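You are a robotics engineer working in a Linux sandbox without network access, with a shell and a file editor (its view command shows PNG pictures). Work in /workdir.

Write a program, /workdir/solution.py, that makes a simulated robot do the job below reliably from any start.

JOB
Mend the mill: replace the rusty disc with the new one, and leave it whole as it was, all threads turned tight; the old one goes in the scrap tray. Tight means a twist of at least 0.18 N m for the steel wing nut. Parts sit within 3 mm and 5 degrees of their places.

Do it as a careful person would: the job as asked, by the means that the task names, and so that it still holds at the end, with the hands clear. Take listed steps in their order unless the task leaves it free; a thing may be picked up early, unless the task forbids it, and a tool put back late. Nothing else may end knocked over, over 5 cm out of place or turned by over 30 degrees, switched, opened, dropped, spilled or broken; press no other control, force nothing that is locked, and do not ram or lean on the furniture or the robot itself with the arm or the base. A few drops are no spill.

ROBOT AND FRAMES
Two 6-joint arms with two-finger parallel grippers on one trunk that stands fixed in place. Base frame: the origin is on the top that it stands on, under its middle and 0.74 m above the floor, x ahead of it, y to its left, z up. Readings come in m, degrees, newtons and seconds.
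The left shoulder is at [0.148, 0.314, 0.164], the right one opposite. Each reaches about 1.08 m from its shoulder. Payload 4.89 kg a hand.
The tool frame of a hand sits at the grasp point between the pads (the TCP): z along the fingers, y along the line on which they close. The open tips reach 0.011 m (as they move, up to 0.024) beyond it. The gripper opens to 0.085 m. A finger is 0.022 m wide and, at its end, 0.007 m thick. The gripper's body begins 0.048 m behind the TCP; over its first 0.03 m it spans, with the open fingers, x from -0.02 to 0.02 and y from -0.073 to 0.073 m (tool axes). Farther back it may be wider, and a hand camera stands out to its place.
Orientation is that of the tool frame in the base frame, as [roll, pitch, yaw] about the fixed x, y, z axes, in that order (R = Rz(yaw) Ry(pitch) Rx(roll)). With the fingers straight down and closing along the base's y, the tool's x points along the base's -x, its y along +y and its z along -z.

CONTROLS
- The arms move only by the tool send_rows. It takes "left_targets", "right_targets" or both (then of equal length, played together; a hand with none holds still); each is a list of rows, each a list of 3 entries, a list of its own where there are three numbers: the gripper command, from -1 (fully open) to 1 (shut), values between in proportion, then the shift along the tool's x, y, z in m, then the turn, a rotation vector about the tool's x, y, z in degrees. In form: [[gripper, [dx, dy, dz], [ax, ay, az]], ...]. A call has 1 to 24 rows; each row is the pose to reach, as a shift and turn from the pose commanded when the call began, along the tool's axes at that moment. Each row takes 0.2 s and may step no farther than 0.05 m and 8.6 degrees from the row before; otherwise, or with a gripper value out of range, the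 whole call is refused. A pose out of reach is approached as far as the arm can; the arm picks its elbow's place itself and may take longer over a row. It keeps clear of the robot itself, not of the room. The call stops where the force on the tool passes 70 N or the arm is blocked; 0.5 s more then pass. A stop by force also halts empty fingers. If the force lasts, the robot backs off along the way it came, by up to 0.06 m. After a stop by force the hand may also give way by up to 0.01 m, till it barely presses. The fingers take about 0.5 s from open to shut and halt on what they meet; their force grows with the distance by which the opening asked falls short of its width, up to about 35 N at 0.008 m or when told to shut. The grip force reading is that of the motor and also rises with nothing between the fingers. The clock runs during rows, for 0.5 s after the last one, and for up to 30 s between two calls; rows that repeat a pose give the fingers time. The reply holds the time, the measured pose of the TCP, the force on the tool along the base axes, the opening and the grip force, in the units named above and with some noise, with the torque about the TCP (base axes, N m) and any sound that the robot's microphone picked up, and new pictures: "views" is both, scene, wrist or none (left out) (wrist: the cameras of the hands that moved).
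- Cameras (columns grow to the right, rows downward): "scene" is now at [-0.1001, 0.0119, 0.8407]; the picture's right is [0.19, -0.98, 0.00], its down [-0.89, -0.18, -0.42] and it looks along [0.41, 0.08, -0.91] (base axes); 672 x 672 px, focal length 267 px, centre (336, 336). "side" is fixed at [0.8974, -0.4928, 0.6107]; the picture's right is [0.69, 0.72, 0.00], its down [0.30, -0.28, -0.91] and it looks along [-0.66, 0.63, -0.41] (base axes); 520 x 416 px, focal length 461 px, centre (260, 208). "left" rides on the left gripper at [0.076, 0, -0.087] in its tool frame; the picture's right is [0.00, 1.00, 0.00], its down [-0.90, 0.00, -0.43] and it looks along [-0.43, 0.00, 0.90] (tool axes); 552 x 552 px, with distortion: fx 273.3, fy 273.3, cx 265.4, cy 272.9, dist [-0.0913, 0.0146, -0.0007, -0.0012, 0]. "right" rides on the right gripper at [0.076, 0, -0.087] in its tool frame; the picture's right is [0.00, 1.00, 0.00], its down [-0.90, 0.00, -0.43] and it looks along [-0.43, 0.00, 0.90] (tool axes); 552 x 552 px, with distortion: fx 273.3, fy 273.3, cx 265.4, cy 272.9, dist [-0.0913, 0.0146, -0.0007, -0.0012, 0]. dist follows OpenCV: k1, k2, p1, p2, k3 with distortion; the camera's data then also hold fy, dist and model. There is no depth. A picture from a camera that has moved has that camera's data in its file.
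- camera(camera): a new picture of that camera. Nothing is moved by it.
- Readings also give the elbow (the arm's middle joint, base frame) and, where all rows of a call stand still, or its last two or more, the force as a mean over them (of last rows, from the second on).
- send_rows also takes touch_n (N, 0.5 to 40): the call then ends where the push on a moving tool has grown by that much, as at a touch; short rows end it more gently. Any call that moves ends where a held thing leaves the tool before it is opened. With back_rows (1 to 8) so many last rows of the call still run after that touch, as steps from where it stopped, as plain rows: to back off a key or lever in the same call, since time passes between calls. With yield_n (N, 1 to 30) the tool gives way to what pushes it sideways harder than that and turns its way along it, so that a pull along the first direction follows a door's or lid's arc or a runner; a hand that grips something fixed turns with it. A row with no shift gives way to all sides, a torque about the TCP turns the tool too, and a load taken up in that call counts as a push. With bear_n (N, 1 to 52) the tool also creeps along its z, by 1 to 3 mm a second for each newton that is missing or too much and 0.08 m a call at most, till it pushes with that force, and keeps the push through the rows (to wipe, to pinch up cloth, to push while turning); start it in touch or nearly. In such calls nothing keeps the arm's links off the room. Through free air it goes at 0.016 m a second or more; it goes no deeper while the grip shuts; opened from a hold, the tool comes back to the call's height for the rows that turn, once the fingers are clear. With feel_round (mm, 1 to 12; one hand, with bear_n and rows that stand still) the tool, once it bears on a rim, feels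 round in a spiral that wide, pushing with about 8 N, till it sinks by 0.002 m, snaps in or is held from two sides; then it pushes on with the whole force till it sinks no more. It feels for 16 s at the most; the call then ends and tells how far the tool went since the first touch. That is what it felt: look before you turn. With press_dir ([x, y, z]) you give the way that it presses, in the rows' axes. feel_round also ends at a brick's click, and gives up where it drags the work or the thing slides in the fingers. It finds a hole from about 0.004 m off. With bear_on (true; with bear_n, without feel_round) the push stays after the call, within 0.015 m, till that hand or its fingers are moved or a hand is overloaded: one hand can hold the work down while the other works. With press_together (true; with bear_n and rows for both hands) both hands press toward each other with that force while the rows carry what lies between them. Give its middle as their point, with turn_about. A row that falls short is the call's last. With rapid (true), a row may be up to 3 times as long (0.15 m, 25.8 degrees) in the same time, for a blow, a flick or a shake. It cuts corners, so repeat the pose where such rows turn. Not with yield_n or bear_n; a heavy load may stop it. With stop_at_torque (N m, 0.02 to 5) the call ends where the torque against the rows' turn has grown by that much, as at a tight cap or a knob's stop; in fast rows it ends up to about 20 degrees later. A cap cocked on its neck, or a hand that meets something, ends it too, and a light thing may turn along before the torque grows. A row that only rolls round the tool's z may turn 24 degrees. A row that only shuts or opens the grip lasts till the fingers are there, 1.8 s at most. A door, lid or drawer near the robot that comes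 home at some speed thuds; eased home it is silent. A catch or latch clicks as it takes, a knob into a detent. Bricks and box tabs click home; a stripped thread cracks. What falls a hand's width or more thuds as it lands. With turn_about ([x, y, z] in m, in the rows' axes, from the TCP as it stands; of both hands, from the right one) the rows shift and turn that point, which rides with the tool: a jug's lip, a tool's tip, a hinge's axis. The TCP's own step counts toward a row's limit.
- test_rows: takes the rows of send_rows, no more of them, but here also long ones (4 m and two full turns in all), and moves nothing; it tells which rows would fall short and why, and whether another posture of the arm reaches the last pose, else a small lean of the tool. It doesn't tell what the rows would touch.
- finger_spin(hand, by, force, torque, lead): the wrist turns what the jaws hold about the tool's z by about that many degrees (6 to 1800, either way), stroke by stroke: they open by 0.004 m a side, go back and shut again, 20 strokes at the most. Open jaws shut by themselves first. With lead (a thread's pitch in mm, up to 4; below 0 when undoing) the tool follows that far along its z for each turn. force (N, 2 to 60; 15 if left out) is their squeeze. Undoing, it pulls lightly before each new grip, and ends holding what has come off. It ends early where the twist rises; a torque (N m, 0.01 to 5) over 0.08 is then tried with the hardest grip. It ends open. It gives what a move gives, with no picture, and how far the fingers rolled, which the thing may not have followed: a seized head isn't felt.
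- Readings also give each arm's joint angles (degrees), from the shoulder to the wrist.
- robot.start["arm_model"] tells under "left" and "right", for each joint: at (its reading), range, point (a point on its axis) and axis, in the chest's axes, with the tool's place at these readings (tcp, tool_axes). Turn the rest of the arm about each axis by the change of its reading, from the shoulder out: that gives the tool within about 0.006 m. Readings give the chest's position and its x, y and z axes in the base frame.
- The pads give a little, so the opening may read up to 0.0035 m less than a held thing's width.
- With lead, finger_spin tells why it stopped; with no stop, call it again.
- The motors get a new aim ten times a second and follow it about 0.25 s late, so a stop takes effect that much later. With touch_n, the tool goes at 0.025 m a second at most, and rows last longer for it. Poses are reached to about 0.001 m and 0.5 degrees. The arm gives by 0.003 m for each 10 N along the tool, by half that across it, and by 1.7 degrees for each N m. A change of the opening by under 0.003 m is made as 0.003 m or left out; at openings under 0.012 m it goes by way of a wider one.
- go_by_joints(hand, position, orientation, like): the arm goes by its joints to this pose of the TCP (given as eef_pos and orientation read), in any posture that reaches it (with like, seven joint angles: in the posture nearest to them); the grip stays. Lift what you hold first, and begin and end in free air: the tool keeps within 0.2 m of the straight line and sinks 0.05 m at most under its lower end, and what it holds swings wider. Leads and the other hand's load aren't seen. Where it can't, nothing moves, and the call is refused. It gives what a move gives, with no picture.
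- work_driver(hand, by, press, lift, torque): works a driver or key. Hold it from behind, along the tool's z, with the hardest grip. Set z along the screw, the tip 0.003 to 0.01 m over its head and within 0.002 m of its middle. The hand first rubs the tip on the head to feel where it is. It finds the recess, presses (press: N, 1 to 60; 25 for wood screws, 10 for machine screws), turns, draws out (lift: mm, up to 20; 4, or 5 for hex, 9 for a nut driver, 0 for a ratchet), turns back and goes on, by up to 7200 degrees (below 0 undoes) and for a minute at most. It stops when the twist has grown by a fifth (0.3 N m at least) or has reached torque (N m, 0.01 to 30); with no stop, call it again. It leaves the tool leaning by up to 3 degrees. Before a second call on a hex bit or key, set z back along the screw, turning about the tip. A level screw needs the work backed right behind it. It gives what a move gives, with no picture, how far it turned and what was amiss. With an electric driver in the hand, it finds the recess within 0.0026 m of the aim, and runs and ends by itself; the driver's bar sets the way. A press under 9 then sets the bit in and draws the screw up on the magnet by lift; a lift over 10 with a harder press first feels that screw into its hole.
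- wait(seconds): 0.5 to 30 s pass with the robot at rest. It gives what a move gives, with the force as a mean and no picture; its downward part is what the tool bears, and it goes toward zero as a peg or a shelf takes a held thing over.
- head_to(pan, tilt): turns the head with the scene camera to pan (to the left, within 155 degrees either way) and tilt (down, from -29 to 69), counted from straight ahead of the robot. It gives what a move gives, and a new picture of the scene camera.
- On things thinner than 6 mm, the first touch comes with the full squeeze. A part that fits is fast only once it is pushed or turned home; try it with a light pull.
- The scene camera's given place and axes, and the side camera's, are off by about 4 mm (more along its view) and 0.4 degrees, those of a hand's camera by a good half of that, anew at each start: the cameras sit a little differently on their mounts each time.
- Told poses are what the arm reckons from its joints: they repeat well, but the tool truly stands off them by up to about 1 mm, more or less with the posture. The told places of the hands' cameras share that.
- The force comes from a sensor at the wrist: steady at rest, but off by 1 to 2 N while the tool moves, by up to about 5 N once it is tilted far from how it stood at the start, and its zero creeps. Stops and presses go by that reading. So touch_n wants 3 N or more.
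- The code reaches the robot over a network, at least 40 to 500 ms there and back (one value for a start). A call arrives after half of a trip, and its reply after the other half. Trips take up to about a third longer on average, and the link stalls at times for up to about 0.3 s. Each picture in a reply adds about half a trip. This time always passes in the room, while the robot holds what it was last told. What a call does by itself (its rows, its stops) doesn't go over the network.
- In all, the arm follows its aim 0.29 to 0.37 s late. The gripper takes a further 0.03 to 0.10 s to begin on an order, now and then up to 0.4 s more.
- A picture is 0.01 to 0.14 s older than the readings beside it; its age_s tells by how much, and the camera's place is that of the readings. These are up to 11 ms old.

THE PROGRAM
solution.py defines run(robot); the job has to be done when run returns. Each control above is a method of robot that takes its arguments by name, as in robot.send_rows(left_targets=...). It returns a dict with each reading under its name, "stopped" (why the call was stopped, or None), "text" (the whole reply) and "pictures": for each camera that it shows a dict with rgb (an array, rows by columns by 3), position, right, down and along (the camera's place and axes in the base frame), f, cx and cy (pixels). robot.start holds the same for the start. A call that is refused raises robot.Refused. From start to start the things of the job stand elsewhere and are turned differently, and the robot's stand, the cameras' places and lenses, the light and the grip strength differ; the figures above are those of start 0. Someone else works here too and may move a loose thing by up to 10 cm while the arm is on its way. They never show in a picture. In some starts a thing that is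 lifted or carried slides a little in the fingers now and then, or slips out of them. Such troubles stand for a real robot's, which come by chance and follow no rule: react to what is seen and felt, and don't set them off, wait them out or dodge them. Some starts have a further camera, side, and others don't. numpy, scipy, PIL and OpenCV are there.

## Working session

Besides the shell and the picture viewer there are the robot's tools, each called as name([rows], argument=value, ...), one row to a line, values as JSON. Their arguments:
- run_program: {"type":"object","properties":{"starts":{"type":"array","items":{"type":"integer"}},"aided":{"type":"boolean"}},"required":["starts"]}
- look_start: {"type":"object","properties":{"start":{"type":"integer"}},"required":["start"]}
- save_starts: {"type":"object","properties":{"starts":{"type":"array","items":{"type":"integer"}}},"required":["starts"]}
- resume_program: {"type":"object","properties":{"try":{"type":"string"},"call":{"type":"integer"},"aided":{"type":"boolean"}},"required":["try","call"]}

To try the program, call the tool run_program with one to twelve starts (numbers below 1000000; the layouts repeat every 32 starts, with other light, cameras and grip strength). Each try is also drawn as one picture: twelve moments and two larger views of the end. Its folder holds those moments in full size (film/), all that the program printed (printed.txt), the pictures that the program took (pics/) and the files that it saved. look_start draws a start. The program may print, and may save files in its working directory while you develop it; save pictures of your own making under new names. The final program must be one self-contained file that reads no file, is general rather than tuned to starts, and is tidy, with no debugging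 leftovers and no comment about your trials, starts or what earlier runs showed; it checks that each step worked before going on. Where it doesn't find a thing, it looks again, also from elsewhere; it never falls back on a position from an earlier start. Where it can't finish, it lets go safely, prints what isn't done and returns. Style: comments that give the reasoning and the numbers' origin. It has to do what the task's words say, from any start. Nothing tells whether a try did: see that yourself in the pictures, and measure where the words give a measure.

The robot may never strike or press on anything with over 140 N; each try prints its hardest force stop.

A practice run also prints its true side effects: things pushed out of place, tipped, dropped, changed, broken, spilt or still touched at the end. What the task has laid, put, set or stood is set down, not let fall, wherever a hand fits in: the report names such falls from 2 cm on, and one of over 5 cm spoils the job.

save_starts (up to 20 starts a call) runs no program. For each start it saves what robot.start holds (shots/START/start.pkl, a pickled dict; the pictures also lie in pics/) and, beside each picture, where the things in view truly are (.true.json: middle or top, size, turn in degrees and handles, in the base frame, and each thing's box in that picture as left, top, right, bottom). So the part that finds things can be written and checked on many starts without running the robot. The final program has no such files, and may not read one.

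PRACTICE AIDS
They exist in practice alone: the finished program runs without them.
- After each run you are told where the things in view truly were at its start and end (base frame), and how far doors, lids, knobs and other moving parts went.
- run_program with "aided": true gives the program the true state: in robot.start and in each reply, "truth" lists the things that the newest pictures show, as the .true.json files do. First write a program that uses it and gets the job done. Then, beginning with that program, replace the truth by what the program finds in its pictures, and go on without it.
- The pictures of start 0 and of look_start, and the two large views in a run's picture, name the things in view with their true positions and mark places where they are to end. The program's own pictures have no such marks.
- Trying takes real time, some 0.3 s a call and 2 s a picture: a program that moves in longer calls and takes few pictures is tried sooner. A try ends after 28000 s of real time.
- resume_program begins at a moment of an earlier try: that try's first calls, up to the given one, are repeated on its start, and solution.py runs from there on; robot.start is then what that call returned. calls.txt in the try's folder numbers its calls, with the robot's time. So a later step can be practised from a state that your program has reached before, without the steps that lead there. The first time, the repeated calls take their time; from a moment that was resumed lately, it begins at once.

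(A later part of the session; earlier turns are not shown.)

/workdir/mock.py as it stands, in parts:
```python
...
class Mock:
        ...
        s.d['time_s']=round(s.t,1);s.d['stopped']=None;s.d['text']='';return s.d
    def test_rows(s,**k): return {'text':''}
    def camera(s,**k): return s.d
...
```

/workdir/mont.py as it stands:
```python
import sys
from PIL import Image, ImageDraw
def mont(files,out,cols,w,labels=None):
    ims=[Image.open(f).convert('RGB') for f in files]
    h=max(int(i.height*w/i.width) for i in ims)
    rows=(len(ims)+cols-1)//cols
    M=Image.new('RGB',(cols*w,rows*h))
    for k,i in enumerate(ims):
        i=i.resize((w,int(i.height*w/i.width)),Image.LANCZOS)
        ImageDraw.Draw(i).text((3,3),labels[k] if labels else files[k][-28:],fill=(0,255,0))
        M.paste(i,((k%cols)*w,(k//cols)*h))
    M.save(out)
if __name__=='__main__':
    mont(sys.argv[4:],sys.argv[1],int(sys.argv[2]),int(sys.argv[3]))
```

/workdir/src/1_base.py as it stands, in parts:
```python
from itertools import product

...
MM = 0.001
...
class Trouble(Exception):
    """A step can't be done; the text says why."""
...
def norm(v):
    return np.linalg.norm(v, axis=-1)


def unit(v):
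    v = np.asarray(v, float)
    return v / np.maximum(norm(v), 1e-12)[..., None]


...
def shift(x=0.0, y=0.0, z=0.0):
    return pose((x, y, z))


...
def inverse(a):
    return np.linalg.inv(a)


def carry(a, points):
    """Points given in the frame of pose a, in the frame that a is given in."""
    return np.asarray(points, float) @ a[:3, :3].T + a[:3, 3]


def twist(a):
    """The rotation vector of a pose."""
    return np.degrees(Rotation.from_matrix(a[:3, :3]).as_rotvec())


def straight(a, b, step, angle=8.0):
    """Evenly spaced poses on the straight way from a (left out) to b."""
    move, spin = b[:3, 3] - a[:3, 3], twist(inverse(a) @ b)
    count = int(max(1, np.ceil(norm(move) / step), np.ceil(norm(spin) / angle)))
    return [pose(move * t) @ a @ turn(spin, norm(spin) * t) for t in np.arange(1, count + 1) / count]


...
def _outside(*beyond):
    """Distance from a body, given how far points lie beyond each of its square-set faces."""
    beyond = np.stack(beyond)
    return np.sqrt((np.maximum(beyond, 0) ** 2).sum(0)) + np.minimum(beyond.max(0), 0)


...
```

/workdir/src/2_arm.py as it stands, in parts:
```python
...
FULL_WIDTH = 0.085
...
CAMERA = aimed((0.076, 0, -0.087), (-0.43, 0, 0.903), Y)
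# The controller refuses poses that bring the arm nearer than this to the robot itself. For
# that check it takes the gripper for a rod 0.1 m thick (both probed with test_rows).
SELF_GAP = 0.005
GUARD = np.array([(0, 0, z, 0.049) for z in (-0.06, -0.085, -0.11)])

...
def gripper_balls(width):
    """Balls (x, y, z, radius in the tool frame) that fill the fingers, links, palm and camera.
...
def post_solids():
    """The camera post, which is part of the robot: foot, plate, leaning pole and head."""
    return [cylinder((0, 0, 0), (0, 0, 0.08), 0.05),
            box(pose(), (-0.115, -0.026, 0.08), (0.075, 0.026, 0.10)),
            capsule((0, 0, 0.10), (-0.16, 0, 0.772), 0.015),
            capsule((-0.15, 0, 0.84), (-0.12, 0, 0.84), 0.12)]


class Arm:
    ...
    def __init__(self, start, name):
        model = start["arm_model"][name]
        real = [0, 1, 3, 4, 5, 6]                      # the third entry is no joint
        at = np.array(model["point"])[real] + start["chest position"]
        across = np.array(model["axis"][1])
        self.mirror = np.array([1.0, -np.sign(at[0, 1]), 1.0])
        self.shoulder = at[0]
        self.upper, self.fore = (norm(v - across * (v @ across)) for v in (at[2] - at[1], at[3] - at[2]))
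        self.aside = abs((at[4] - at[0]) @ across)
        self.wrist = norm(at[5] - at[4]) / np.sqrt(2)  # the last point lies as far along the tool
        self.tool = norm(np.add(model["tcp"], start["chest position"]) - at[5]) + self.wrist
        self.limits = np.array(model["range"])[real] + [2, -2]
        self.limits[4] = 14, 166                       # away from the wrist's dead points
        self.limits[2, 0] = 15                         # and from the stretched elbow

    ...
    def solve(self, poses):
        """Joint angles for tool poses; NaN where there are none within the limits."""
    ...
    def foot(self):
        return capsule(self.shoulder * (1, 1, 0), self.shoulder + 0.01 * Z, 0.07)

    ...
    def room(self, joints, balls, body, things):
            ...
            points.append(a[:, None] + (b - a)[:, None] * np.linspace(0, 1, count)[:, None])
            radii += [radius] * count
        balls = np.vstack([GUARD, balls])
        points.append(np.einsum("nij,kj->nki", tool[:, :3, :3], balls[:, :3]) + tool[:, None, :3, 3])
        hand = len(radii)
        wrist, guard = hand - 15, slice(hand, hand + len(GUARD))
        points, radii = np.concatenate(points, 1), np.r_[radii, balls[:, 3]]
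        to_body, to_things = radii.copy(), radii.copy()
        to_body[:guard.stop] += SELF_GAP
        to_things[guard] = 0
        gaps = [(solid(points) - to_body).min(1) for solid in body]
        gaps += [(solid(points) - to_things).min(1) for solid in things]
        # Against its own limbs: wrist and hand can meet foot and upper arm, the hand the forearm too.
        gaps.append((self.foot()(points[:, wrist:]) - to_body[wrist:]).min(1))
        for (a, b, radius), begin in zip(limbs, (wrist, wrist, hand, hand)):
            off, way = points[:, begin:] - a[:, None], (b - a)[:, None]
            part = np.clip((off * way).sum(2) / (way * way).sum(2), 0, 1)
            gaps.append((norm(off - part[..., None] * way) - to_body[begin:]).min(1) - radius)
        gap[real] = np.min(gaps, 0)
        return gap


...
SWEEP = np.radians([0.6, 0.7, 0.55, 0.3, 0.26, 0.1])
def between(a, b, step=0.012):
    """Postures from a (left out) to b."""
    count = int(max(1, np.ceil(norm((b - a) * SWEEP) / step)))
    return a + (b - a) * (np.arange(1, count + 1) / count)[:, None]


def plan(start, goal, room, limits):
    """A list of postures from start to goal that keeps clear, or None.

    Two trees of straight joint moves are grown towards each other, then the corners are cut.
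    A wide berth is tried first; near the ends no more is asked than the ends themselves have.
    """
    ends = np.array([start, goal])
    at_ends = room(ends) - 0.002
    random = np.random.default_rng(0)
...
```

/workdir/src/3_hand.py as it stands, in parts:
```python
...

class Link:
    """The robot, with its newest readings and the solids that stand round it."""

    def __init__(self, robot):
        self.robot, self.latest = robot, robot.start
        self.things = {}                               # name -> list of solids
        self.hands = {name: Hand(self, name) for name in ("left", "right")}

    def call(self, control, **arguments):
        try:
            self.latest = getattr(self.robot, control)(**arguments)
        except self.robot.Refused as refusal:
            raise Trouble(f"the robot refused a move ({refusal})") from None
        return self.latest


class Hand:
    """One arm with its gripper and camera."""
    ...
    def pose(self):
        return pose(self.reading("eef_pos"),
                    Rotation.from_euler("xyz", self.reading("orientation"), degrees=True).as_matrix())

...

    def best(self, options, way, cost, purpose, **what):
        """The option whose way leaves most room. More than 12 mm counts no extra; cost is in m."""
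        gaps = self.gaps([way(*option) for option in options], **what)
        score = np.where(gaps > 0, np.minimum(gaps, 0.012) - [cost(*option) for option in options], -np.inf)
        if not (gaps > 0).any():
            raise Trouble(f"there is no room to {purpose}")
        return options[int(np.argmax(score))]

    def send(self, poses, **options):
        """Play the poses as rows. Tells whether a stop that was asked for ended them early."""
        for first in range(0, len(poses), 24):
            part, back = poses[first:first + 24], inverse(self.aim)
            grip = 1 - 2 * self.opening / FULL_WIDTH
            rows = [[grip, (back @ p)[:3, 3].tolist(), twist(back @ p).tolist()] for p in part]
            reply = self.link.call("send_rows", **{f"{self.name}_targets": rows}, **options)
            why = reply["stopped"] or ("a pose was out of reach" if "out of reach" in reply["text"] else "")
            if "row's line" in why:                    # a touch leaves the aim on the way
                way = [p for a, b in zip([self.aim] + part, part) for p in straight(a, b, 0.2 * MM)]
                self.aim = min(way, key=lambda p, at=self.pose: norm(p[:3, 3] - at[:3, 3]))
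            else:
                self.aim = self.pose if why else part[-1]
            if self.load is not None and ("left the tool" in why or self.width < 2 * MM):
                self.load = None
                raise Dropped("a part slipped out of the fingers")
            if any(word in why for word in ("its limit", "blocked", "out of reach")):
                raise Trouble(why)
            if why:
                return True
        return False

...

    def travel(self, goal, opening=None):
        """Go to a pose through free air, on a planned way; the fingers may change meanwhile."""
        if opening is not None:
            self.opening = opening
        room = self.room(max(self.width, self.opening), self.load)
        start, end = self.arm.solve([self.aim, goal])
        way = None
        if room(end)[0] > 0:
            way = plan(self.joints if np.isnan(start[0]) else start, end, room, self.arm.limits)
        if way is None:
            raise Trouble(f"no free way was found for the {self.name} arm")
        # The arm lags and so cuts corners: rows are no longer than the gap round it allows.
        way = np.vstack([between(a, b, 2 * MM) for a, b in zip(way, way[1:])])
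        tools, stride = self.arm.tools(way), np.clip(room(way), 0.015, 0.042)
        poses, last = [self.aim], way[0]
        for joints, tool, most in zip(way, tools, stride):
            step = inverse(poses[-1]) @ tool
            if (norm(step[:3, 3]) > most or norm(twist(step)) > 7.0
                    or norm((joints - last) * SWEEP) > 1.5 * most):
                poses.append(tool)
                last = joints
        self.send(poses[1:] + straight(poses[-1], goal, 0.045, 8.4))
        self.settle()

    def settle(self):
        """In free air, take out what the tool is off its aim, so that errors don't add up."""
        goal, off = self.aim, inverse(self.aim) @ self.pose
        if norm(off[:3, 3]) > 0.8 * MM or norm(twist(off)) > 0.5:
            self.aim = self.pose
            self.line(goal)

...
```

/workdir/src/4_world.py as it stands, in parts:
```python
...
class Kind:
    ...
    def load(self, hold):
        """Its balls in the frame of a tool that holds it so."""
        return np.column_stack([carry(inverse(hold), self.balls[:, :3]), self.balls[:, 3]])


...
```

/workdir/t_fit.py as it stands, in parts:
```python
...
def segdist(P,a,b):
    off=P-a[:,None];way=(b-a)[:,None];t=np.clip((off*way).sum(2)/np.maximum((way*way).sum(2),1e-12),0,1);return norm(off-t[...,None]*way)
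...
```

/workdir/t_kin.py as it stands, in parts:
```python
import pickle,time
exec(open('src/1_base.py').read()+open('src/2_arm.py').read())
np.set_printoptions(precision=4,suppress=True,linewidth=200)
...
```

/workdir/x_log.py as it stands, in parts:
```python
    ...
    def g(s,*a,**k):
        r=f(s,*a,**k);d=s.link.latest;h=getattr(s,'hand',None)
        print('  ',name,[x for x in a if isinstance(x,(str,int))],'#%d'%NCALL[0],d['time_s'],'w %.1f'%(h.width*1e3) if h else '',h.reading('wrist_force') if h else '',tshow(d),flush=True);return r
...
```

```bash
cd /workdir && cat > t_fit2.py <<'E'
from t_fit import *
def cats(q,w):
    limbs,tool=arm.limbs(q);B=gripper_balls(w);R={}
    P=np.einsum('nij,kj->nki',tool[:,:3,:3],B[:,:3])+tool[:,None,:3,3]
    grp={'cam':B[:,0]>.05,'fing':(B[:,2]>-.015),'link':(B[:,2]<=-.015)&(B[:,0]<.05)&(abs(B[:,1])>.03),'palm':(B[:,2]<=-.015)&(B[:,0]<.05)&(abs(B[:,1])<=.03)}
    parts={k:(P[:,m],B[m,3]) for k,m in grp.items()}
    parts.update({f'L{i}':(a[:,None]+(b-a)[:,None]*np.linspace(0,1,21)[:,None],r) for i,(a,b,r) in enumerate(limbs)})
    for k,(P,rr) in parts.items():
        for i,s in enumerate(post_solids()): R[k,f'post{i}']=(s(P)-rr).min(1)
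        if k not in('L0','L1','L2'): R[k,'foot']=(arm.foot()(P)-rr).min(1)
        for i,(a,b,r) in enumerate(limbs[:4]):
            if k[0]!='L' or (int(k[1])>=4 and i<2) or (int(k[1])==6 and i<4): R[k,f'L{i}']=(segdist(P,a,b)-rr-r).min(1)
        R[k,'other']=np.min([(s(P)-rr).min(1) for s in other],0)
    return R
if __name__=='__main__':
  for w in (.04,.085):
    F=cats(free,w);Hh=cats(Hq,w);keys=list(F);A=np.array([Hh[k] for k in keys]);j=A.argmin(0);g=A.min(0)
    print('w',w)
    for i in np.unique(j):
        if (j==i).sum()>=3: print(keys[i],(j==i).sum(),'hit gaps',np.percentile(g[j==i],[0,25,50,75,100])*1e3,'free',np.sort(F[keys[i]])[[0,3,10,30]]*1e3)
E
python3 t_fit2.py
```

```text
Counter({"the arm would meet the robot's body": 523, 'the arm would meet the other arm': 5, 'joint 4 at its end (1 is at the shoulder': 1}) 14194 523
w 0.04
('cam', 'post0') 3 hit gaps [-23.9 -19.6 -15.3 -14.4 -13.6] free [-19.6 -12.7  -3.4  28.1]
('cam', 'L0') 6 hit gaps [ 0.2  2.9 10.5 17.5 24.1] free [ 8.5 12.7 20.1 27.4]
('cam', 'L3') 6 hit gaps [-29.7 -16.6  -9.9  -7.5  -4.4] free [-28.5 -26.2 -24.5 -19. ]
('fing', 'post0') 4 hit gaps [-19.1  -3.2   4.8   7.8   8.7] free [-17.  -11.2  -5.8  -0.5]
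('fing', 'post1') 5 hit gaps [-14.1 -13.2 -13.  -12.1  -4.2] free [-16.6 -16.  -13.8 -10.2]
('fing', 'post2') 19 hit gaps [-6.8 -0.2  1.1  3.1 13. ] free [1.4 2.7 4.1 6.6]
('fing', 'foot') 12 hit gaps [-0.5 11.1 20.8 23.3 30.3] free [ 8.  14.1 19.5 23.6]
('fing', 'L0') 26 hit gaps [ 6.1 13.8 18.2 20.6 27. ] free [ 7.8 12.5 15.2 20.9]
('fing', 'L1') 6 hit gaps [-11.4  -2.2   4.6  10.   20.4] free [-7.8  2.1  6.8 14. ]
('fing', 'L3') 4 hit gaps [-28.9 -23.7 -15.2  -6.6  -1.2] free [-10.9  -3.8   1.8   8.4]
('link', 'post0') 10 hit gaps [-16.6 -13.7  -9.   -3.2  -0.4] free [-15.9 -13.7  -9.8  -4.9]
('link', 'post1') 10 hit gaps [-21.9 -18.4 -13.6  -3.    9.5] free [-21.2 -20.1 -17.   -9.5]
('link', 'post2') 31 hit gaps [-12.5  -3.9  -1.6   0.9  21.2] free [-6.  -0.9  0.3  3. ]
('link', 'foot') 13 hit gaps [ 3.   7.4  9.3 21.8 27.6] free [11.  11.8 16.3 22.5]
('link', 'L0') 73 hit gaps [-5.5 11.5 17.8 20.5 38.1] free [ 4.9  7.3 11.7 17.6]
('link', 'L3') 78 hit gaps [-15.4   0.3  18.   19.5  21.4] free [-5.5 -4.2 -3.3  0.1]
('palm', 'post2') 9 hit gaps [ 4.7 14.3 18.3 20.9 22.2] free [ 1.2  5.4  9.3 14. ]
('L2', 'post2') 22 hit gaps [-22.4  -9.   -1.5   6.2  26.4] free [-37.2  -5.2   3.6  14.7]
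('L4', 'post2') 10 hit gaps [-6.4 -2.4  0.9 11.3 26.5] free [-1.2  0.8  3.7  6.6]
('L4', 'foot') 10 hit gaps [25.9 28.1 29.5 31.3 32.8] free [27.3 29.1 30.7 32. ]
('L5', 'post2') 48 hit gaps [-11.6  -6.   -4.2  -2.2  19.2] free [-4.8 -2.9 -1.9  0.3]
('L5', 'L0') 11 hit gaps [10.5 18.7 22.5 25.1 30.3] free [21.8 23.3 25.1 27.8]
('L5', 'L1') 59 hit gaps [14.8 20.9 24.3 26.5 29.2] free [20.8 21.6 23.6 25.9]
('L6', 'post1') 4 hit gaps [-5.1 -1.1  0.6  1.3  2.4] free [-10.8  -5.6  -0.3   6.9]
('L6', 'post2') 26 hit gaps [-10.6  -3.9   0.2   7.8  18.9] free [-1.5 -1.   1.2  4.7]
w 0.085
('cam', 'post0') 3 hit gaps [-23.9 -19.6 -15.3 -14.4 -13.6] free [-19.6 -12.7  -3.4  28.1]
('cam', 'L0') 5 hit gaps [ 0.2  2.2  5.1 16.  18. ] free [ 8.5 12.7 20.1 27.4]
('cam', 'L3') 5 hit gaps [-29.7 -18.7  -9.4  -6.8  -1.2] free [-28.5 -26.2 -24.5 -19. ]
('fing', 'post0') 4 hit gaps [-26.5 -25.3 -18.5  -9.1  -0. ] free [-20.4 -19.2 -12.1  -3.6]
('fing', 'post1') 4 hit gaps [-11.5 -10.4  -6.4   1.   12. ] free [-16.8 -15.3 -13.9  -8.1]
('fing', 'post2') 25 hit gaps [-17.7  -2.4   4.1  22.4  27. ] free [-14.8  -7.9  -4.9   0.2]
('fing', 'foot') 15 hit gaps [-12.9  10.8  12.6  16.8  32.9] free [-4.8  6.1  8.8 13.6]
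('fing', 'L0') 32 hit gaps [-5.9  3.6  8.1 13.6 27.5] free [-1.2  2.3  6.7 10.4]
('fing', 'L1') 8 hit gaps [-4.6  6.  12.7 15.9 25.1] free [-1.9  1.5  6.7 17. ]
('fing', 'L3') 9 hit gaps [-33.3 -14.6 -13.9 -11.8 -10.6] free [-13.8 -10.6  -7.7  -1.6]
('link', 'post0') 10 hit gaps [-21.  -18.3 -15.7 -10.9  -6.5] free [-20.3 -19.3 -15.7 -11.1]
('link', 'post1') 8 hit gaps [-21.4 -18.5 -15.4  -9.4   1.5] free [-21.9 -21.  -19.3 -14.8]
('link', 'post2') 32 hit gaps [-15.2 -13.8  -8.1  -6.   17.1] free [-13.2 -11.4  -8.6  -4.8]
('link', 'foot') 12 hit gaps [-8.8 -5.8  1.4  9.5 17.8] free [-3.3 -1.1  5.1 11.5]
('link', 'L0') 67 hit gaps [-13.4   1.    7.1  12.3  36.7] free [-2.3 -0.2  3.2  7.8]
('link', 'L3') 75 hit gaps [-26.1  11.3  15.1  16.4  49.9] free [-16.2 -13.6 -12.6  -8. ]
('palm', 'post2') 9 hit gaps [ 4.7 14.3 18.3 20.9 22.2] free [ 1.2  5.4  9.3 14. ]
('L2', 'post2') 22 hit gaps [-22.4  -9.   -1.5   6.2  26.4] free [-37.2  -5.2   3.6  14.7]
('L4', 'post2') 7 hit gaps [-6.4 -3.8 -0.7 12.5 26.5] free [-1.2  0.8  3.7  6.6]
('L4', 'foot') 7 hit gaps [25.9 28.4 29.2 30.8 32.8] free [27.3 29.1 30.7 32. ]
('L5', 'post2') 48 hit gaps [-11.6  -6.   -4.2  -2.2  19.2] free [-4.8 -2.9 -1.9  0.3]
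('L5', 'L0') 11 hit gaps [10.5 18.7 22.5 25.1 30.3] free [21.8 23.3 25.1 27.8]
('L5', 'L1') 59 hit gaps [14.8 20.9 24.3 26.5 29.2] free [20.8 21.6 23.6 25.9]
('L6', 'post1') 4 hit gaps [-5.1 -1.1  0.6  1.3  2.4] free [-10.8  -5.6  -0.3   6.9]
('L6', 'post2') 26 hit gaps [-10.6  -3.9  -1.    3.   18.2] free [-1.5 -1.   1.2  4.7]
```

```bash
cd /workdir && grep "best take\|best turn\|best draw" runs/024_start26/printed.txt; sed -n '/DONE scrap/,$p' runs/024_start11/printed.txt | cut -c1-200 | head; python3 - <<'E'
import json,glob
for f in sorted(glob.glob('/workdir/runs/024_start11/pics/*')): print(f)
for t in json.load(open('/workdir/shots/7/pics/000_scene.true.json'))['things']: print(t)
E
```

```text
   best take a nut off [75, 30, 17] gap 14
   best turn a nut [0] gap 7
   best take a nut off [75, -10, 17] gap 12
   best turn a nut [-15] gap 7
   best draw the disc [74, -20, 13] gap 3
   best turn a nut [15] gap 7
   best turn a nut [0] gap 7
DONE scrap #83 256.2 N[-9,-120,21]/0/42 y[56,0,124]/93/29 n[-10,-300,10]/0/20 n[-10,-220,10]/0/20 R[131,232,25]/0/42
   clasp ['new disc'] #89 276.6 w 25.5 [ 0.4 -0.1  0.4] N[-9,-120,21]/0/42 y[56,0,124]/93/29 n[-10,-300,10]/0/20 n[-10,-220,10]/0/20 R[131,232,25]/0/42
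    #93 294.9 row 12 (right hand): touch  [ 63.8  -3.6 147.1] [-3.8, 0.5, -4.9] 0.0255
FAIL fit disc Trouble("the new disc doesn't go in before the shaft")
Traceback (most recent call last):
  File "solution.py", line 999, in run
    try: f()
         ~^^
  File "solution.py", line 937, in fit_disc
    raise Trouble("the new disc doesn't go in before the shaft")
/workdir/runs/024_start11/pics/000_left.json
/workdir/runs/024_start11/pics/000_left.png
/workdir/runs/024_start11/pics/000_right.json
/workdir/runs/024_start11/pics/000_right.png
/workdir/runs/024_start11/pics/000_scene.json
/workdir/runs/024_start11/pics/000_scene.png
/workdir/runs/024_start11/pics/000_side.json
/workdir/runs/024_start11/pics/000_side.png
/workdir/runs/024_start11/pics/127_scene.json
/workdir/runs/024_start11/pics/127_scene.png
/workdir/runs/024_start11/pics/128_right.json
/workdir/runs/024_start11/pics/128_right.png
{'name': 'new disc', 'centre': [0.175, -0.233, 0.021], 'size': [0.084, 0.084, 0.042], 'yaw': -48.0, 'tilt': 0, 'foot_top_z': [0.0, 0.042], 'box': [287, 437, 334, 485]}
{'name': 'mill yoke', 'centre': [0.092, 0.0, 0.124], 'size': [0.025, 0.137, 0.085], 'yaw': 180.0, 'tilt': 90, 'foot_top_z': [0.112, 0.137], 'box': [254, 273, 312, 360]}
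{'name': 'steel wing nut', 'centre': [0.066, -0.06, 0.125], 'size': [0.036, 0.015, 0.02], 'yaw': 177.0, 'tilt': 90, 'foot_top_z': [0.107, 0.143], 'box': [252, 344, 265, 354]}
{'name': 'steel wing nut', 'centre': [0.066, 0.06, 0.125], 'size': [0.036, 0.015, 0.02], 'yaw': 177.0, 'tilt': 90, 'foot_top_z': [0.107, 0.143], 'box': [264, 273, 277, 282]}
{'name': 'rusty disc', 'centre': [0.108, 0.0, 0.124], 'size': [0.084, 0.084, 0.042], 'yaw': 0.0, 'tilt': 90, 'foot_top_z': [0.082, 0.166], 'box': [276, 293, 306, 343]}
{'name': 'nix scrap', 'top': [0.063, 0.211, 0.004], 'size': [0.144, 0.124], 'yaw': -77.0}
{'name': 'leaflet', 'centre': [0.355, 0.242, 0.133], 'size': [0.42, 0.193, 0.265], 'yaw': -105.0, 'tilt': 0, 'foot_top_z': [0.0, 0.265], 'box': [364, 82, 539, 343]}
{'name': 'hand mill crank', 'centre': [0.315, -0.001, 0.053], 'handles': [[0.339, 0.0, 0.03]], 'moves': 'turns', 'axis': [1.0, 0.0, 0.0], 'pivot': [0.274, 0.0, 0.125], 'now': 0.0, 'shut_open': [0.0, 360.0], 'box': [387, 325, 445, 354]}
```

```bash
cd /workdir && python3 mont.py v/a.png 2 552 runs/024_start11/pics/128_right.png runs/024_start5/pics/127_right.png runs/024_start19/pics/084_right.png runs/024_start1/pics/010_right.png
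```

```text
(no output)
```

View /workdir/v/a.png

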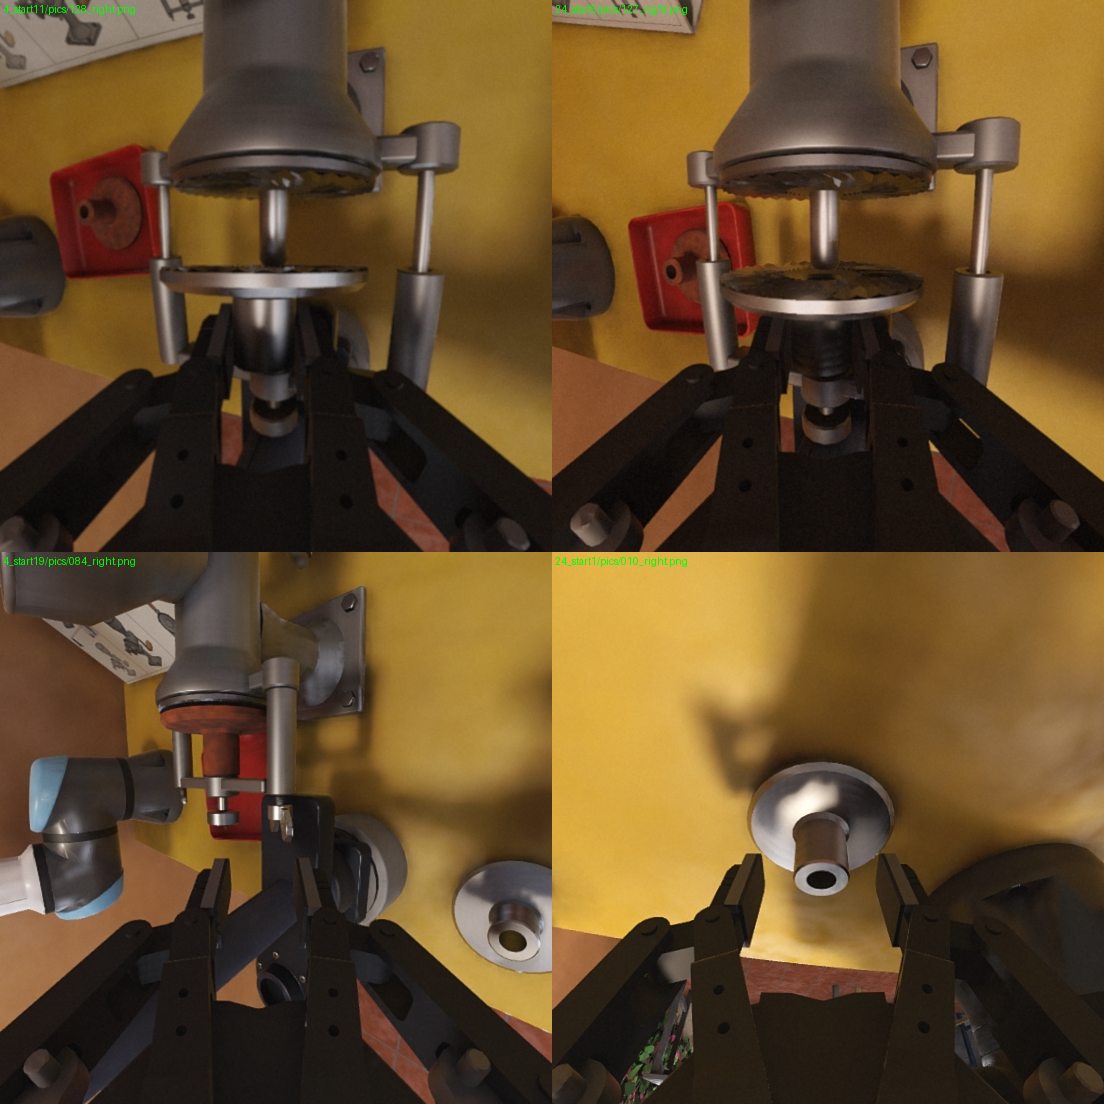

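```bash
cd /workdir
python3 - <<'E'
import re
s=open('src/2_arm.py').read()
s=s.replace('''# The controller refuses poses that bring the arm nearer than this to the robot itself. For
# that check it takes the gripper for a rod 0.1 m thick (both probed with test_rows).
SELF_GAP = 0.005
''','''# The controller refuses poses that bring the arm near the rest of the robot or near its own
# limbs; by the post it treats the gripper like a rod 0.1 m thick (all probed with test_rows).
BODY_GAP, OWN_GAP = 0.005, 0.03
''')
s=s.replace("to_body[:guard.stop] += SELF_GAP","to_body[:guard.stop] += BODY_GAP")
s=s.replace('''        gaps.append((self.foot()(points[:, wrist:]) - to_body[wrist:]).min(1))
        for (a, b, radius), begin in zip(limbs, (wrist, wrist, hand, hand)):
            off, way = points[:, begin:] - a[:, None], (b - a)[:, None]
            part = np.clip((off * way).sum(2) / (way * way).sum(2), 0, 1)
            gaps.append((norm(off - part[..., None] * way) - to_body[begin:]).min(1) - radius)
''','''        own = [(self.foot()(points[:, wrist:]) - to_things[wrist:]).min(1)]
        for (a, b, radius), begin in zip(limbs, (wrist, wrist, hand, hand)):
            off, way = points[:, begin:] - a[:, None], (b - a)[:, None]
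            part = np.clip((off * way).sum(2) / (way * way).sum(2), 0, 1)
            own.append((norm(off - part[..., None] * way) - to_things[begin:]).min(1) - radius)
        gaps.append(3 * (np.min(own, 0) - OWN_GAP))    # OWN_GAP is a berth already: little more is wanted
''')
i=s.index('def plan(')
s=s[:i]+'''def through(corners):
    return np.vstack([corners[:1]] + [between(a, b) for a, b in zip(corners, corners[1:])])


def grow_trees(start, goal, blocked, limits, random):
    """Corners of some free way: two trees of straight joint moves are grown towards each other."""
    def grow(tree, towards):
        index = int(np.argmin(norm((np.array([joints for joints, _ in tree]) - towards) * SWEEP)))
        way = between(tree[index][0], towards)
        bad = blocked(way)
        reach = int(np.argmax(bad)) - 2 if bad.any() else len(way)
        if reach > 0:
            tree.append((way[reach - 1], index))
        return reach > 0, not bad.any()

    def branch(tree):
        way, index = [], len(tree) - 1
        while index is not None:
            joints, index = tree[index]
            way.append(joints)
        return way

    trees = [(start, None)], [(goal, None)]
    for count in range(300):
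        one, other = trees[count % 2], trees[1 - count % 2]
        sample = start + (goal - start) * random.random() + random.normal(size=6) * (10 + count / 6)
        if grow(one, np.clip(sample, *limits.T))[0] and grow(other, one[-1][0])[1]:
            return branch(trees[0])[::-1] + branch(trees[1])[1:]
    return None


def plan(arm, start, goal, room, seed=0):
    """A list of postures from start to goal that keeps clear, or None.

    Ways that rise at both ends are tried first, then a search; at last the corners are cut.
    A wide berth is preferred, but near the ends no more is asked than the ends themselves have.
    """
    ends = np.array([start, goal])
    at_ends, random = room(ends) - 0.002, np.random.default_rng(seed)

    def blocked(way):
        near = at_ends + 0.15 * np.maximum(norm((way[:, None] - ends) * SWEEP) - 0.04, 0)
        return room(way) < np.minimum(berth, near.min(1))

    def length(way):
        return norm(np.diff(way, axis=0) * SWEEP).sum()

    tools = arm.tools(ends)
    arches = [arm.solve([shift(z=max(height - tool[2, 3], 0.01)) @ tool for tool in tools])
              for height in (0.12, 0.2, 0.28, 0.36, 0.45)]
    plain = [ends] + [[start, *arch, goal] for arch in arches if not np.isnan(arch).any()]
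    found = []
    for berth in (0.03, 0.018, 0.008):
        corners = None if seed else next((way for way in plain if not blocked(through(way)).any()), None)
        if corners is None:
            corners = grow_trees(start, goal, blocked, arm.limits, random)
        if corners is None:
            continue
        way = through(corners)
        for _ in range(100 if len(corners) > 2 else 0):
            i, j = np.sort(random.integers(len(way), size=2))
            cut = between(way[i], way[j])
            if length(np.vstack([way[i], cut])) < 0.98 * length(way[i:j + 1]) and not blocked(cut).any():
                way = np.vstack([way[:i + 1], cut, way[j + 1:]])
        found.append((length(way) - 10 * berth, way))
        if length(way) < 1.2 * length(ends) + 0.3:
            break
    return min(found, key=lambda entry: entry[0])[1] if found else None


'''
open('src/2_arm.py','w').write(s)

s=open('src/3_hand.py').read()
i,j=s.index('    def best('),s.index('    def send(')
s=s[:i]+'''    def best(self, options, way, cost, purpose, **what):
        """The option whose way leaves most room. More than 12 mm counts no extra; cost is in m."""
        gaps = self.gaps([way(*option) for option in options], **what)
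        ranked = sorted(np.flatnonzero(gaps > 0), key=lambda index: cost(*options[index]) - min(gaps[index], 0.012))
        for index in ranked[:25]:
            poses = way(*options[index])
            # Ask the controller too, for a way 2 mm nearer to the pole than is planned.
            nearer = [pose(2 * MM * unit(((-0.04, 0, 0) - carry(p, -0.09 * Z)) * (1, 1, 0))) @ p for p in poses]
            lead = self.route(nearer[0], self.room(without=self.link.things))
            if lead is not None and self.allows(thinned(lead, 12) + thinned(nearer, 12)):
                return options[index]
        raise Trouble(f"there is no room to {purpose}")

    def rows(self, poses):
        back, grip = inverse(self.aim), 1 - 2 * self.opening / FULL_WIDTH
        return {f"{self.name}_targets": [[grip, (back @ p)[:3, 3].tolist(), twist(back @ p).tolist()] for p in poses]}

    def allows(self, poses):
        """Whether the controller, which has a check of its own, would play these poses."""
        try:
            return "fall short" not in self.link.robot.test_rows(**self.rows(thinned(poses, 24)))["text"]
        except self.link.robot.Refused:
            return False

'''+s[j:]
s=s.replace('''            part, back = poses[first:first + 24], inverse(self.aim)
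            grip = 1 - 2 * self.opening / FULL_WIDTH
            rows = [[grip, (back @ p)[:3, 3].tolist(), twist(back @ p).tolist()] for p in part]
            reply = self.link.call("send_rows", **{f"{self.name}_targets": rows}, **options)
''','''            part = poses[first:first + 24]
            reply = self.link.call("send_rows", **self.rows(part), **options)
''')
i,j=s.index('    def travel('),s.index('    def settle(')
s=s[:i]+'''    def route(self, goal, room, seed=0):
        """Rows along a planned way to a pose, or None."""
        start, end = self.arm.solve([self.aim, goal])
        way = plan(self.arm, self.joints if np.isnan(start[0]) else start, end, room, seed) if room(end)[0] > 0 else None
        if way is None:
            return None
        # The arm lags and so cuts corners: rows are no longer than the gap round it allows.
        way = np.vstack([between(a, b, 2 * MM) for a, b in zip(way, way[1:])])
        tools, stride = self.arm.tools(way), np.clip(room(way), 0.015, 0.042)
        poses, last = [self.aim], way[0]
        for joints, tool, most in zip(way, tools, stride):
            step = inverse(poses[-1]) @ tool
            if (norm(step[:3, 3]) > most or norm(twist(step)) > 7.0
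                    or norm((joints - last) * SWEEP) > 1.5 * most):
                poses.append(tool)
                last = joints
        return poses[1:] + straight(poses[-1], goal, 0.045, 8.4)

    def travel(self, goal, opening=None):
        """Go to a pose through free air; the fingers may change meanwhile."""
        if opening is not None:
            self.opening = opening
        room = self.room(max(self.width, self.opening), self.load)
        for seed in range(4):
            poses = self.route(goal, room, seed)
            if poses is not None and self.allows(poses):
                self.send(poses)
                return self.settle()
        raise Trouble(f"no free way was found for the {self.name} arm")

'''+s[j:]
s=s.replace('''class Link:''','''def thinned(poses, count):
    """At most so many of the poses, the last one among them."""
    return [poses[index] for index in np.unique(np.linspace(len(poses) - 1, 0, count).round().astype(int))]


class Link:''')
open('src/3_hand.py','w').write(s)
E
sed -i "s/def test_rows(s,\*\*k): return {'text':''}/def test_rows(s,**k): return {'text':''}/" mock.py
time python3 x_mock.py 0 0 1 3 5 7 17 19 2 2>&1 | cut -c1-420
```

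```text
0 0.1 t 321 cpu 6 park:(0.45 -0.42),0,0|58 pick:15,30,0|9 stand:(0.21 0.04),-90|12 take:75,0,17|14 turn:0|7 stand:(0.23 0.14)|8 take:75,0,17|14 turn:-15|7 stand:(0.21 -0.26)|8 slide:-1,75,0|6 draw:66,0,13|6 reach:250,10|12 slide:-1,75,0|6 turn:15|7 turn:0|7
1 0.0 t 349 cpu 40 park:(0.06 0.03),90,0|62 pick:15,15,0|18 stand:(-0.01 -0.16),-90|14 take:75,30,17|14 turn:0|7 stand:(-0.01 -0.26)|8 take:75,-10,17|12 turn:-15|7 stand:(-0.03 -0.32)|8 slide:-1,75,0|6 draw:74,-20,13|3 reach:230,25|14 slide:-1,75,0|6 turn:15|7 turn:0|7
3 0.1 t 355 cpu 103 park:(0.07 0.03),90,0|62 pick:0,0,0|16 stand:(-0.01 -0.12),90|14 take:75,10,17|14 turn:0|7 stand:(-0.01 -0.22)|8 take:83,25,7|5 turn:-5|2 stand:(-0.03 -0.28)|8 slide:1,85,15|7 draw:72,16,13|5 reach:220,25|13 slide:1,85,15|7 turn:15|7 turn:5|7
5 0.0 t 332 cpu 47 park:(0.06 0.03),90,0|62 pick:90,0,180|20 stand:(-0.01 -0.12),-90|14 take:75,30,17|14 turn:0|7 stand:(-0.01 -0.22)|8 take:75,-10,17|12 turn:-15|7 stand:(-0.01 -0.30)|8 slide:-1,75,0|6 draw:74,-20,13|3 reach:240,20|17 slide:-1,75,0|6 turn:15|7 turn:0|7
7 0.0 t 346 cpu 52 park:(0.06 0.03),90,0|62 pick:0,15,0|18 stand:(-0.01 -0.16),-90|14 take:75,30,17|14 turn:0|7 stand:(-0.01 -0.26)|8 take:75,-10,17|12 turn:-15|7 stand:(-0.03 -0.32)|8 slide:-1,75,0|6 draw:74,-20,13|3 reach:230,15|7 slide:-1,75,0|6 turn:15|7 turn:0|7
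17 -0.05 t 348 cpu 59 park:(0.06 0.03),90,0|62 pick:0,0,0|17 stand:(-0.01 -0.15),-90|14 take:75,45,7|3 turn:20|4 stand:(-0.01 -0.25)|11 take:75,0,17|14 turn:-15|7 stand:(-0.03 -0.31)|8 slide:-1,75,0|6 draw:66,-4,13|6 reach:150,15|15 slide:-1,75,0|6 turn:10|5 turn:0|7
19 0.05 t 335 cpu 64 park:(0.06 0.03),90,0|62 pick:45,0,180|14 stand:(-0.01 -0.13),-90|14 take:75,20,17|14 turn:0|7 stand:(-0.01 -0.23)|8 take:83,-40,7|6 turn:-10|5 stand:(-0.03 -0.29)|8 slide:-1,85,-15|7 draw:76,-16,9|3 reach:230,15|5 slide:-1,85,-15|7 turn:15|7 turn:-20|4
2 -0.1 t 335 cpu 37 park:(0.07 0.03),90,0|52 pick:165,45,0|17 stand:(-0.01 -0.28),-90|12 take:79,-20,7|10 turn:-5|7 stand:(-0.01 -0.12)|11 take:75,0,17|14 turn:-15|7 stand:(-0.03 -0.18)|8 slide:-1,75,0|6 draw:66,0,13|6 reach:210,10|11 slide:-1,75,0|6 turn:5|2 turn:0|7
real	6m51.908s
user	6m50.112s
sys	0m1.836s
```

```bash
cd /workdir && cat > t_fit3.py <<'E'
from t_fit2 import *
import json
for s,f in ((1,'010'),(7,'009'),(17,'097'),(3,'101'),(19,'084'),(5,'127')):
    c=json.load(open(f'runs/024_start{s}/pics/{f}_right.json'))
    C=pose(c['position'],np.column_stack([c['right'],c['down'],c['along']]));T=C@inverse(CAMERA)
    q=arm.solve(T);R=cats(q,.055);print(s,q[0],[(k,round(R[k][0]*1e3)) for k in sorted(R,key=lambda k:R[k][0])[:6]])
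F=cats(free,.04);Hh=cats(Hq,.04);A=np.array([Hh[k] for k in F]);g=A.min(0);keys=list(F)
for i in np.argsort(-g)[:12]: print(Hq[i],keys[A[:,i].argmin()],round(g[i]*1e3))
E
python3 t_fit3.py
```

```text
Counter({"the arm would meet the robot's body": 523, 'the arm would meet the other arm': 5, 'joint 4 at its end (1 is at the shoulder': 1}) 14194 523
1 [  22.7  -37.8  155.8  103.    87.9 -172.4] [(('palm', 'L0'), 51), (('link', 'L0'), 53), (('L4', 'foot'), 54), (('L3', 'foot'), 54), (('L5', 'L1'), 55), (('palm', 'L1'), 62)]
7 [  21.   -38.6  158.4  119.5   90.1 -158.9] [(('L5', 'L1'), 35), (('L4', 'foot'), 36), (('L3', 'foot'), 36), (('L5', 'L0'), 43), (('L4', 'L1'), 51), (('L4', 'L0'), 52)]
17 [128.3  15.1 138.9  84.9 121.5 164.6] [(('fing', 'foot'), 22), (('link', 'foot'), 48), (('L6', 'L3'), 64), (('palm', 'L3'), 70), (('fing', 'L0'), 74), (('link', 'L0'), 77)]
3 [136.3  -8.7  33.4 132.  156.2 -93.5] [(('link', 'L3'), 21), (('palm', 'L3'), 32), (('L6', 'L3'), 34), (('cam', 'L3'), 46), (('fing', 'L3'), 97), (('fing', 'post3'), 195)]
19 [ 76.6 -17.5 159.1 188.9  94.7 -99.4] [(('L5', 'L0'), 27), (('link', 'post2'), 28), (('L5', 'L1'), 29), (('fing', 'post2'), 29), (('L4', 'foot'), 34), (('L3', 'foot'), 34)]
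5 [  77.2   -8.9  141.3  155.2  101.1 -102.1] [(('fing', 'post1'), 8), (('palm', 'post2'), 26), (('L6', 'post2'), 28), (('fing', 'post0'), 33), (('link', 'post1'), 35), (('link', 'post2'), 39)]
[  47.8   77.1   96.   -46.3   82.8 -164.6] ('L6', 'L3') 54
[  28.1  -58.1  155.4  101.2   89.1 -160.5] ('link', 'L0') 38
[ 40.9 -63.6 158.7 118.6 109.6 120. ] ('L4', 'foot') 33
[  55.2   94.1   90.8   -1.8   82.5 -110.3] ('L1', 'post1') 33
[ 30.9  44.3 156.8 252.4 110.2  53.8] ('L6', 'L1') 33
[ 33.2 -50.7 158.7 108.2 128.2 151.2] ('L4', 'foot') 33
[ 99.3  48.2 155.3 152.1 156.1 160. ] ('palm', 'L3') 33
[  24.4  -54.5  158.8  107.8   92.4 -152.1] ('L4', 'foot') 32
[127.4   8.  148.3  97.5 137.2 168.6] ('fing', 'foot') 30
[ 69.   43.1 158.6 180.8  75.5  97.7] ('L5', 'L0') 30
[  38.7  -65.9  159.1  116.4   89.9 -102.6] ('L4', 'foot') 30
[  49.5  -50.2  159.1  116.   103.3 -133.1] ('L4', 'foot') 30
```

```bash
cd /workdir && cat > t_fit3.py <<'E'
from t_fit2 import *
print('max j3 free',np.sort(free[:,2])[-8:],'hits j3',np.sort(Hq[:,2])[::-1][:140:10])
Hq=Hq[Hq[:,2]<158.3]
F=cats(free,.04);Hh=cats(Hq,.04);keys=list(F);A=np.array([Hh[k] for k in keys]);j=A.argmin(0);g=A.min(0)
for i in np.unique(j):
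    if g[j==i].max()>0.008: print(keys[i],(j==i).sum(),'hit gaps',np.percentile(g[j==i],[0,25,50,75,100])*1e3,'free',np.sort(F[keys[i]])[[0,3,10,30]]*1e3)
print(arm.limits)
E
python3 t_fit3.py
```

```text
Counter({"the arm would meet the robot's body": 523, 'the arm would meet the other arm': 5, 'joint 4 at its end (1 is at the shoulder': 1}) 14194 523
max j3 free [159.7 159.7 159.7 159.8 159.8 159.9 159.9 160. ] hits j3 [161.5 160.3 160.  159.7 159.6 159.5 159.4 159.3 159.1 158.1 155.9 153.9 152.6 151.6]
('cam', 'foot') 2 hit gaps [12.5 13.2 13.9 14.6 15.2] free [14.8 18.2 26.3 37.1]
('cam', 'L0') 6 hit gaps [ 0.2  2.9 10.5 17.5 24.1] free [ 8.5 12.7 20.1 27.4]
('fing', 'post0') 3 hit gaps [-19.1  -8.5   2.1   5.4   8.7] free [-17.  -11.2  -5.8  -0.5]
('fing', 'post2') 19 hit gaps [-6.8 -0.2  1.1  3.1 13. ] free [1.4 2.7 4.1 6.6]
('fing', 'foot') 12 hit gaps [-0.5 11.1 20.8 23.3 30.3] free [ 8.  14.1 19.5 23.6]
('fing', 'L0') 26 hit gaps [ 6.1 13.8 18.2 20.6 27. ] free [ 7.8 12.5 15.2 20.9]
('fing', 'L1') 6 hit gaps [-11.4  -2.2   4.6  10.   20.4] free [-7.8  2.1  6.8 14. ]
('link', 'post1') 10 hit gaps [-21.9 -18.4 -13.6  -3.    9.5] free [-21.2 -20.1 -17.   -9.5]
('link', 'post2') 31 hit gaps [-12.5  -3.9  -1.6   0.9  21.2] free [-6.  -0.9  0.3  3. ]
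('link', 'foot') 9 hit gaps [ 3.   6.3  7.8 25.7 27.6] free [11.  11.8 16.3 22.5]
('link', 'L0') 71 hit gaps [-5.5 11.4 17.8 20.6 38.1] free [ 4.9  7.3 11.7 17.6]
('link', 'L3') 76 hit gaps [-15.4  -3.4  18.   19.5  21.4] free [-5.5 -4.2 -3.3  0.1]
('palm', 'post2') 9 hit gaps [ 4.7 14.3 18.3 20.9 22.2] free [ 1.2  5.4  9.3 14. ]
('palm', 'L3') 1 hit gaps [32.5 32.5 32.5 32.5 32.5] free [-13.8  -3.   10.4  21.1]
('L1', 'post1') 1 hit gaps [32.7 32.7 32.7 32.7 32.7] free [ 42.8  56.4  78.2 112.7]
('L2', 'post2') 22 hit gaps [-22.4  -9.   -1.5   6.2  26.4] free [-37.2  -5.2   3.6  14.7]
('L3', 'post2') 1 hit gaps [11.4 11.4 11.4 11.4 11.4] free [12.4 17.3 23.7 31. ]
('L4', 'post2') 10 hit gaps [-6.4 -2.4  0.9 11.3 26.5] free [-1.2  0.8  3.7  6.6]
('L5', 'post2') 48 hit gaps [-11.6  -6.   -4.2  -2.2  19.2] free [-4.8 -2.9 -1.9  0.3]
('L6', 'post2') 26 hit gaps [-10.6  -3.9   0.2   7.8  18.9] free [-1.5 -1.   1.2  4.7]
('L6', 'L1') 1 hit gaps [32.7 32.7 32.7 32.7 32.7] free [36.4 38.8 45.5 69.1]
('L6', 'L3') 1 hit gaps [54. 54. 54. 54. 54.] free [-13.5  -4.5  10.   25.2]
[[-168.  168.]
 [ -93.  110.]
 [  15.  162.]
 [ -64.  271.]
 [  14.  166.]
 [-173.  173.]]
```

```bash
cd /workdir && python3 - <<'E'
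s=open('src/2_arm.py').read()
s=s.replace("BODY_GAP, OWN_GAP = 0.005, 0.03","BODY_GAP, OWN_GAP = 0.005, 0.025")
s=s.replace("self.limits[2, 0] = 15                         # and from the stretched elbow","self.limits[2] = 15, 157.5                     # the elbow neither stretched nor folded shut")
open('src/2_arm.py','w').write(s)
s=open('src/1_base.py').read()
s=s.replace('''    return np.linalg.norm(v, axis=-1)''','''    return np.sqrt(np.einsum("...i,...i->...", v, v))''')
s=s.replace('''    beyond = np.stack(beyond)
    return np.sqrt((np.maximum(beyond, 0) ** 2).sum(0)) + np.minimum(beyond.max(0), 0)''','''    return np.sqrt(sum(np.maximum(b, 0) ** 2 for b in beyond)) + np.minimum(reduce(np.maximum, beyond), 0)''')
s=s.replace("from itertools import product","from functools import reduce\nfrom itertools import product")
open('src/1_base.py','w').write(s)
E
export OMP_NUM_THREADS=1 OPENBLAS_NUM_THREADS=1; python3 -m cProfile -s cumtime x_mock.py 0 19 2>&1 | cut -c1-300 | head -32
```

```text
19 0.05 t 332 cpu 57 park:(0.06 0.03),90,0|62 pick:45,0,180|14 stand:(-0.01 -0.13),-90|14 take:75,20,17|14 turn:0|7 stand:(-0.01 -0.23)|8 take:79,-40,7|3 turn:-10|5 stand:(-0.01 -0.31)|11 slide:-1,85,-15|7 draw:76,-16,9|3 reach:230,15|5 slide:-1,85,-15|7 turn:15|7 turn:-20|4
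         15453119 function calls (15438229 primitive calls) in 58.214 seconds

   Ordered by: cumulative time

   ncalls  tottime  percall  cumtime  percall filename:lineno(function)
    396/1    0.017    0.000   58.215   58.215 {built-in method builtins.exec}
        1    0.000    0.000   58.215   58.215 x_mock.py:1(<module>)
       36    0.074    0.002   55.979    1.555 <string>:489(route)
     7906    0.106    0.000   54.609    0.007 <string>:418(<lambda>)
     7906    4.658    0.001   54.504    0.007 <string>:242(room)
       36    0.071    0.002   52.321    1.453 <string>:319(plan)
     7457    0.128    0.000   51.386    0.007 <string>:328(blocked)
       21    0.000    0.000   49.792    2.371 <string>:507(travel)
       34    0.097    0.003   37.025    1.089 <string>:292(grow_trees)
     5254    0.084    0.000   36.910    0.007 <string>:294(grow)
       13    0.000    0.000   22.960    1.766 <string>:694(reach)
        2    0.000    0.000   19.681    9.841 <string>:793(undo_nut)
        2    0.000    0.000   18.770    9.385 <string>:833(fit_nut)
        3    0.000    0.000   17.432    5.811 <string>:749(take)
   134006    9.235    0.000   17.316    0.000 <string>:95(distance)
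        1    0.000    0.000   12.764   12.764 <string>:975(fit_disc)
   110696    7.656    0.000   11.994    0.000 <string>:80(distance)
    82227    3.838    0.000   11.304    0.000 <string>:105(distance)
        3    0.000    0.000   10.859    3.620 <string>:739(stand)
   378941    2.079    0.000    9.570    0.000 <string>:24(norm)
   386847    0.129    0.000    9.090    0.000 einsumfunc.py:1057(einsum)
   386847    8.960    0.000    8.960    0.000 {built-in method numpy._core._multiarray_umath.c_einsum}
       15    0.001    0.000    7.769    0.518 x_mock.py:12(best)
       15    0.004    0.000    7.388    0.493 <string>:435(best)
   216233    2.387    0.000    7.069    0.000 <string>:87(_outside)
        1    0.000    0.000    4.889    4.889 <string>:990(<lambda>)
```

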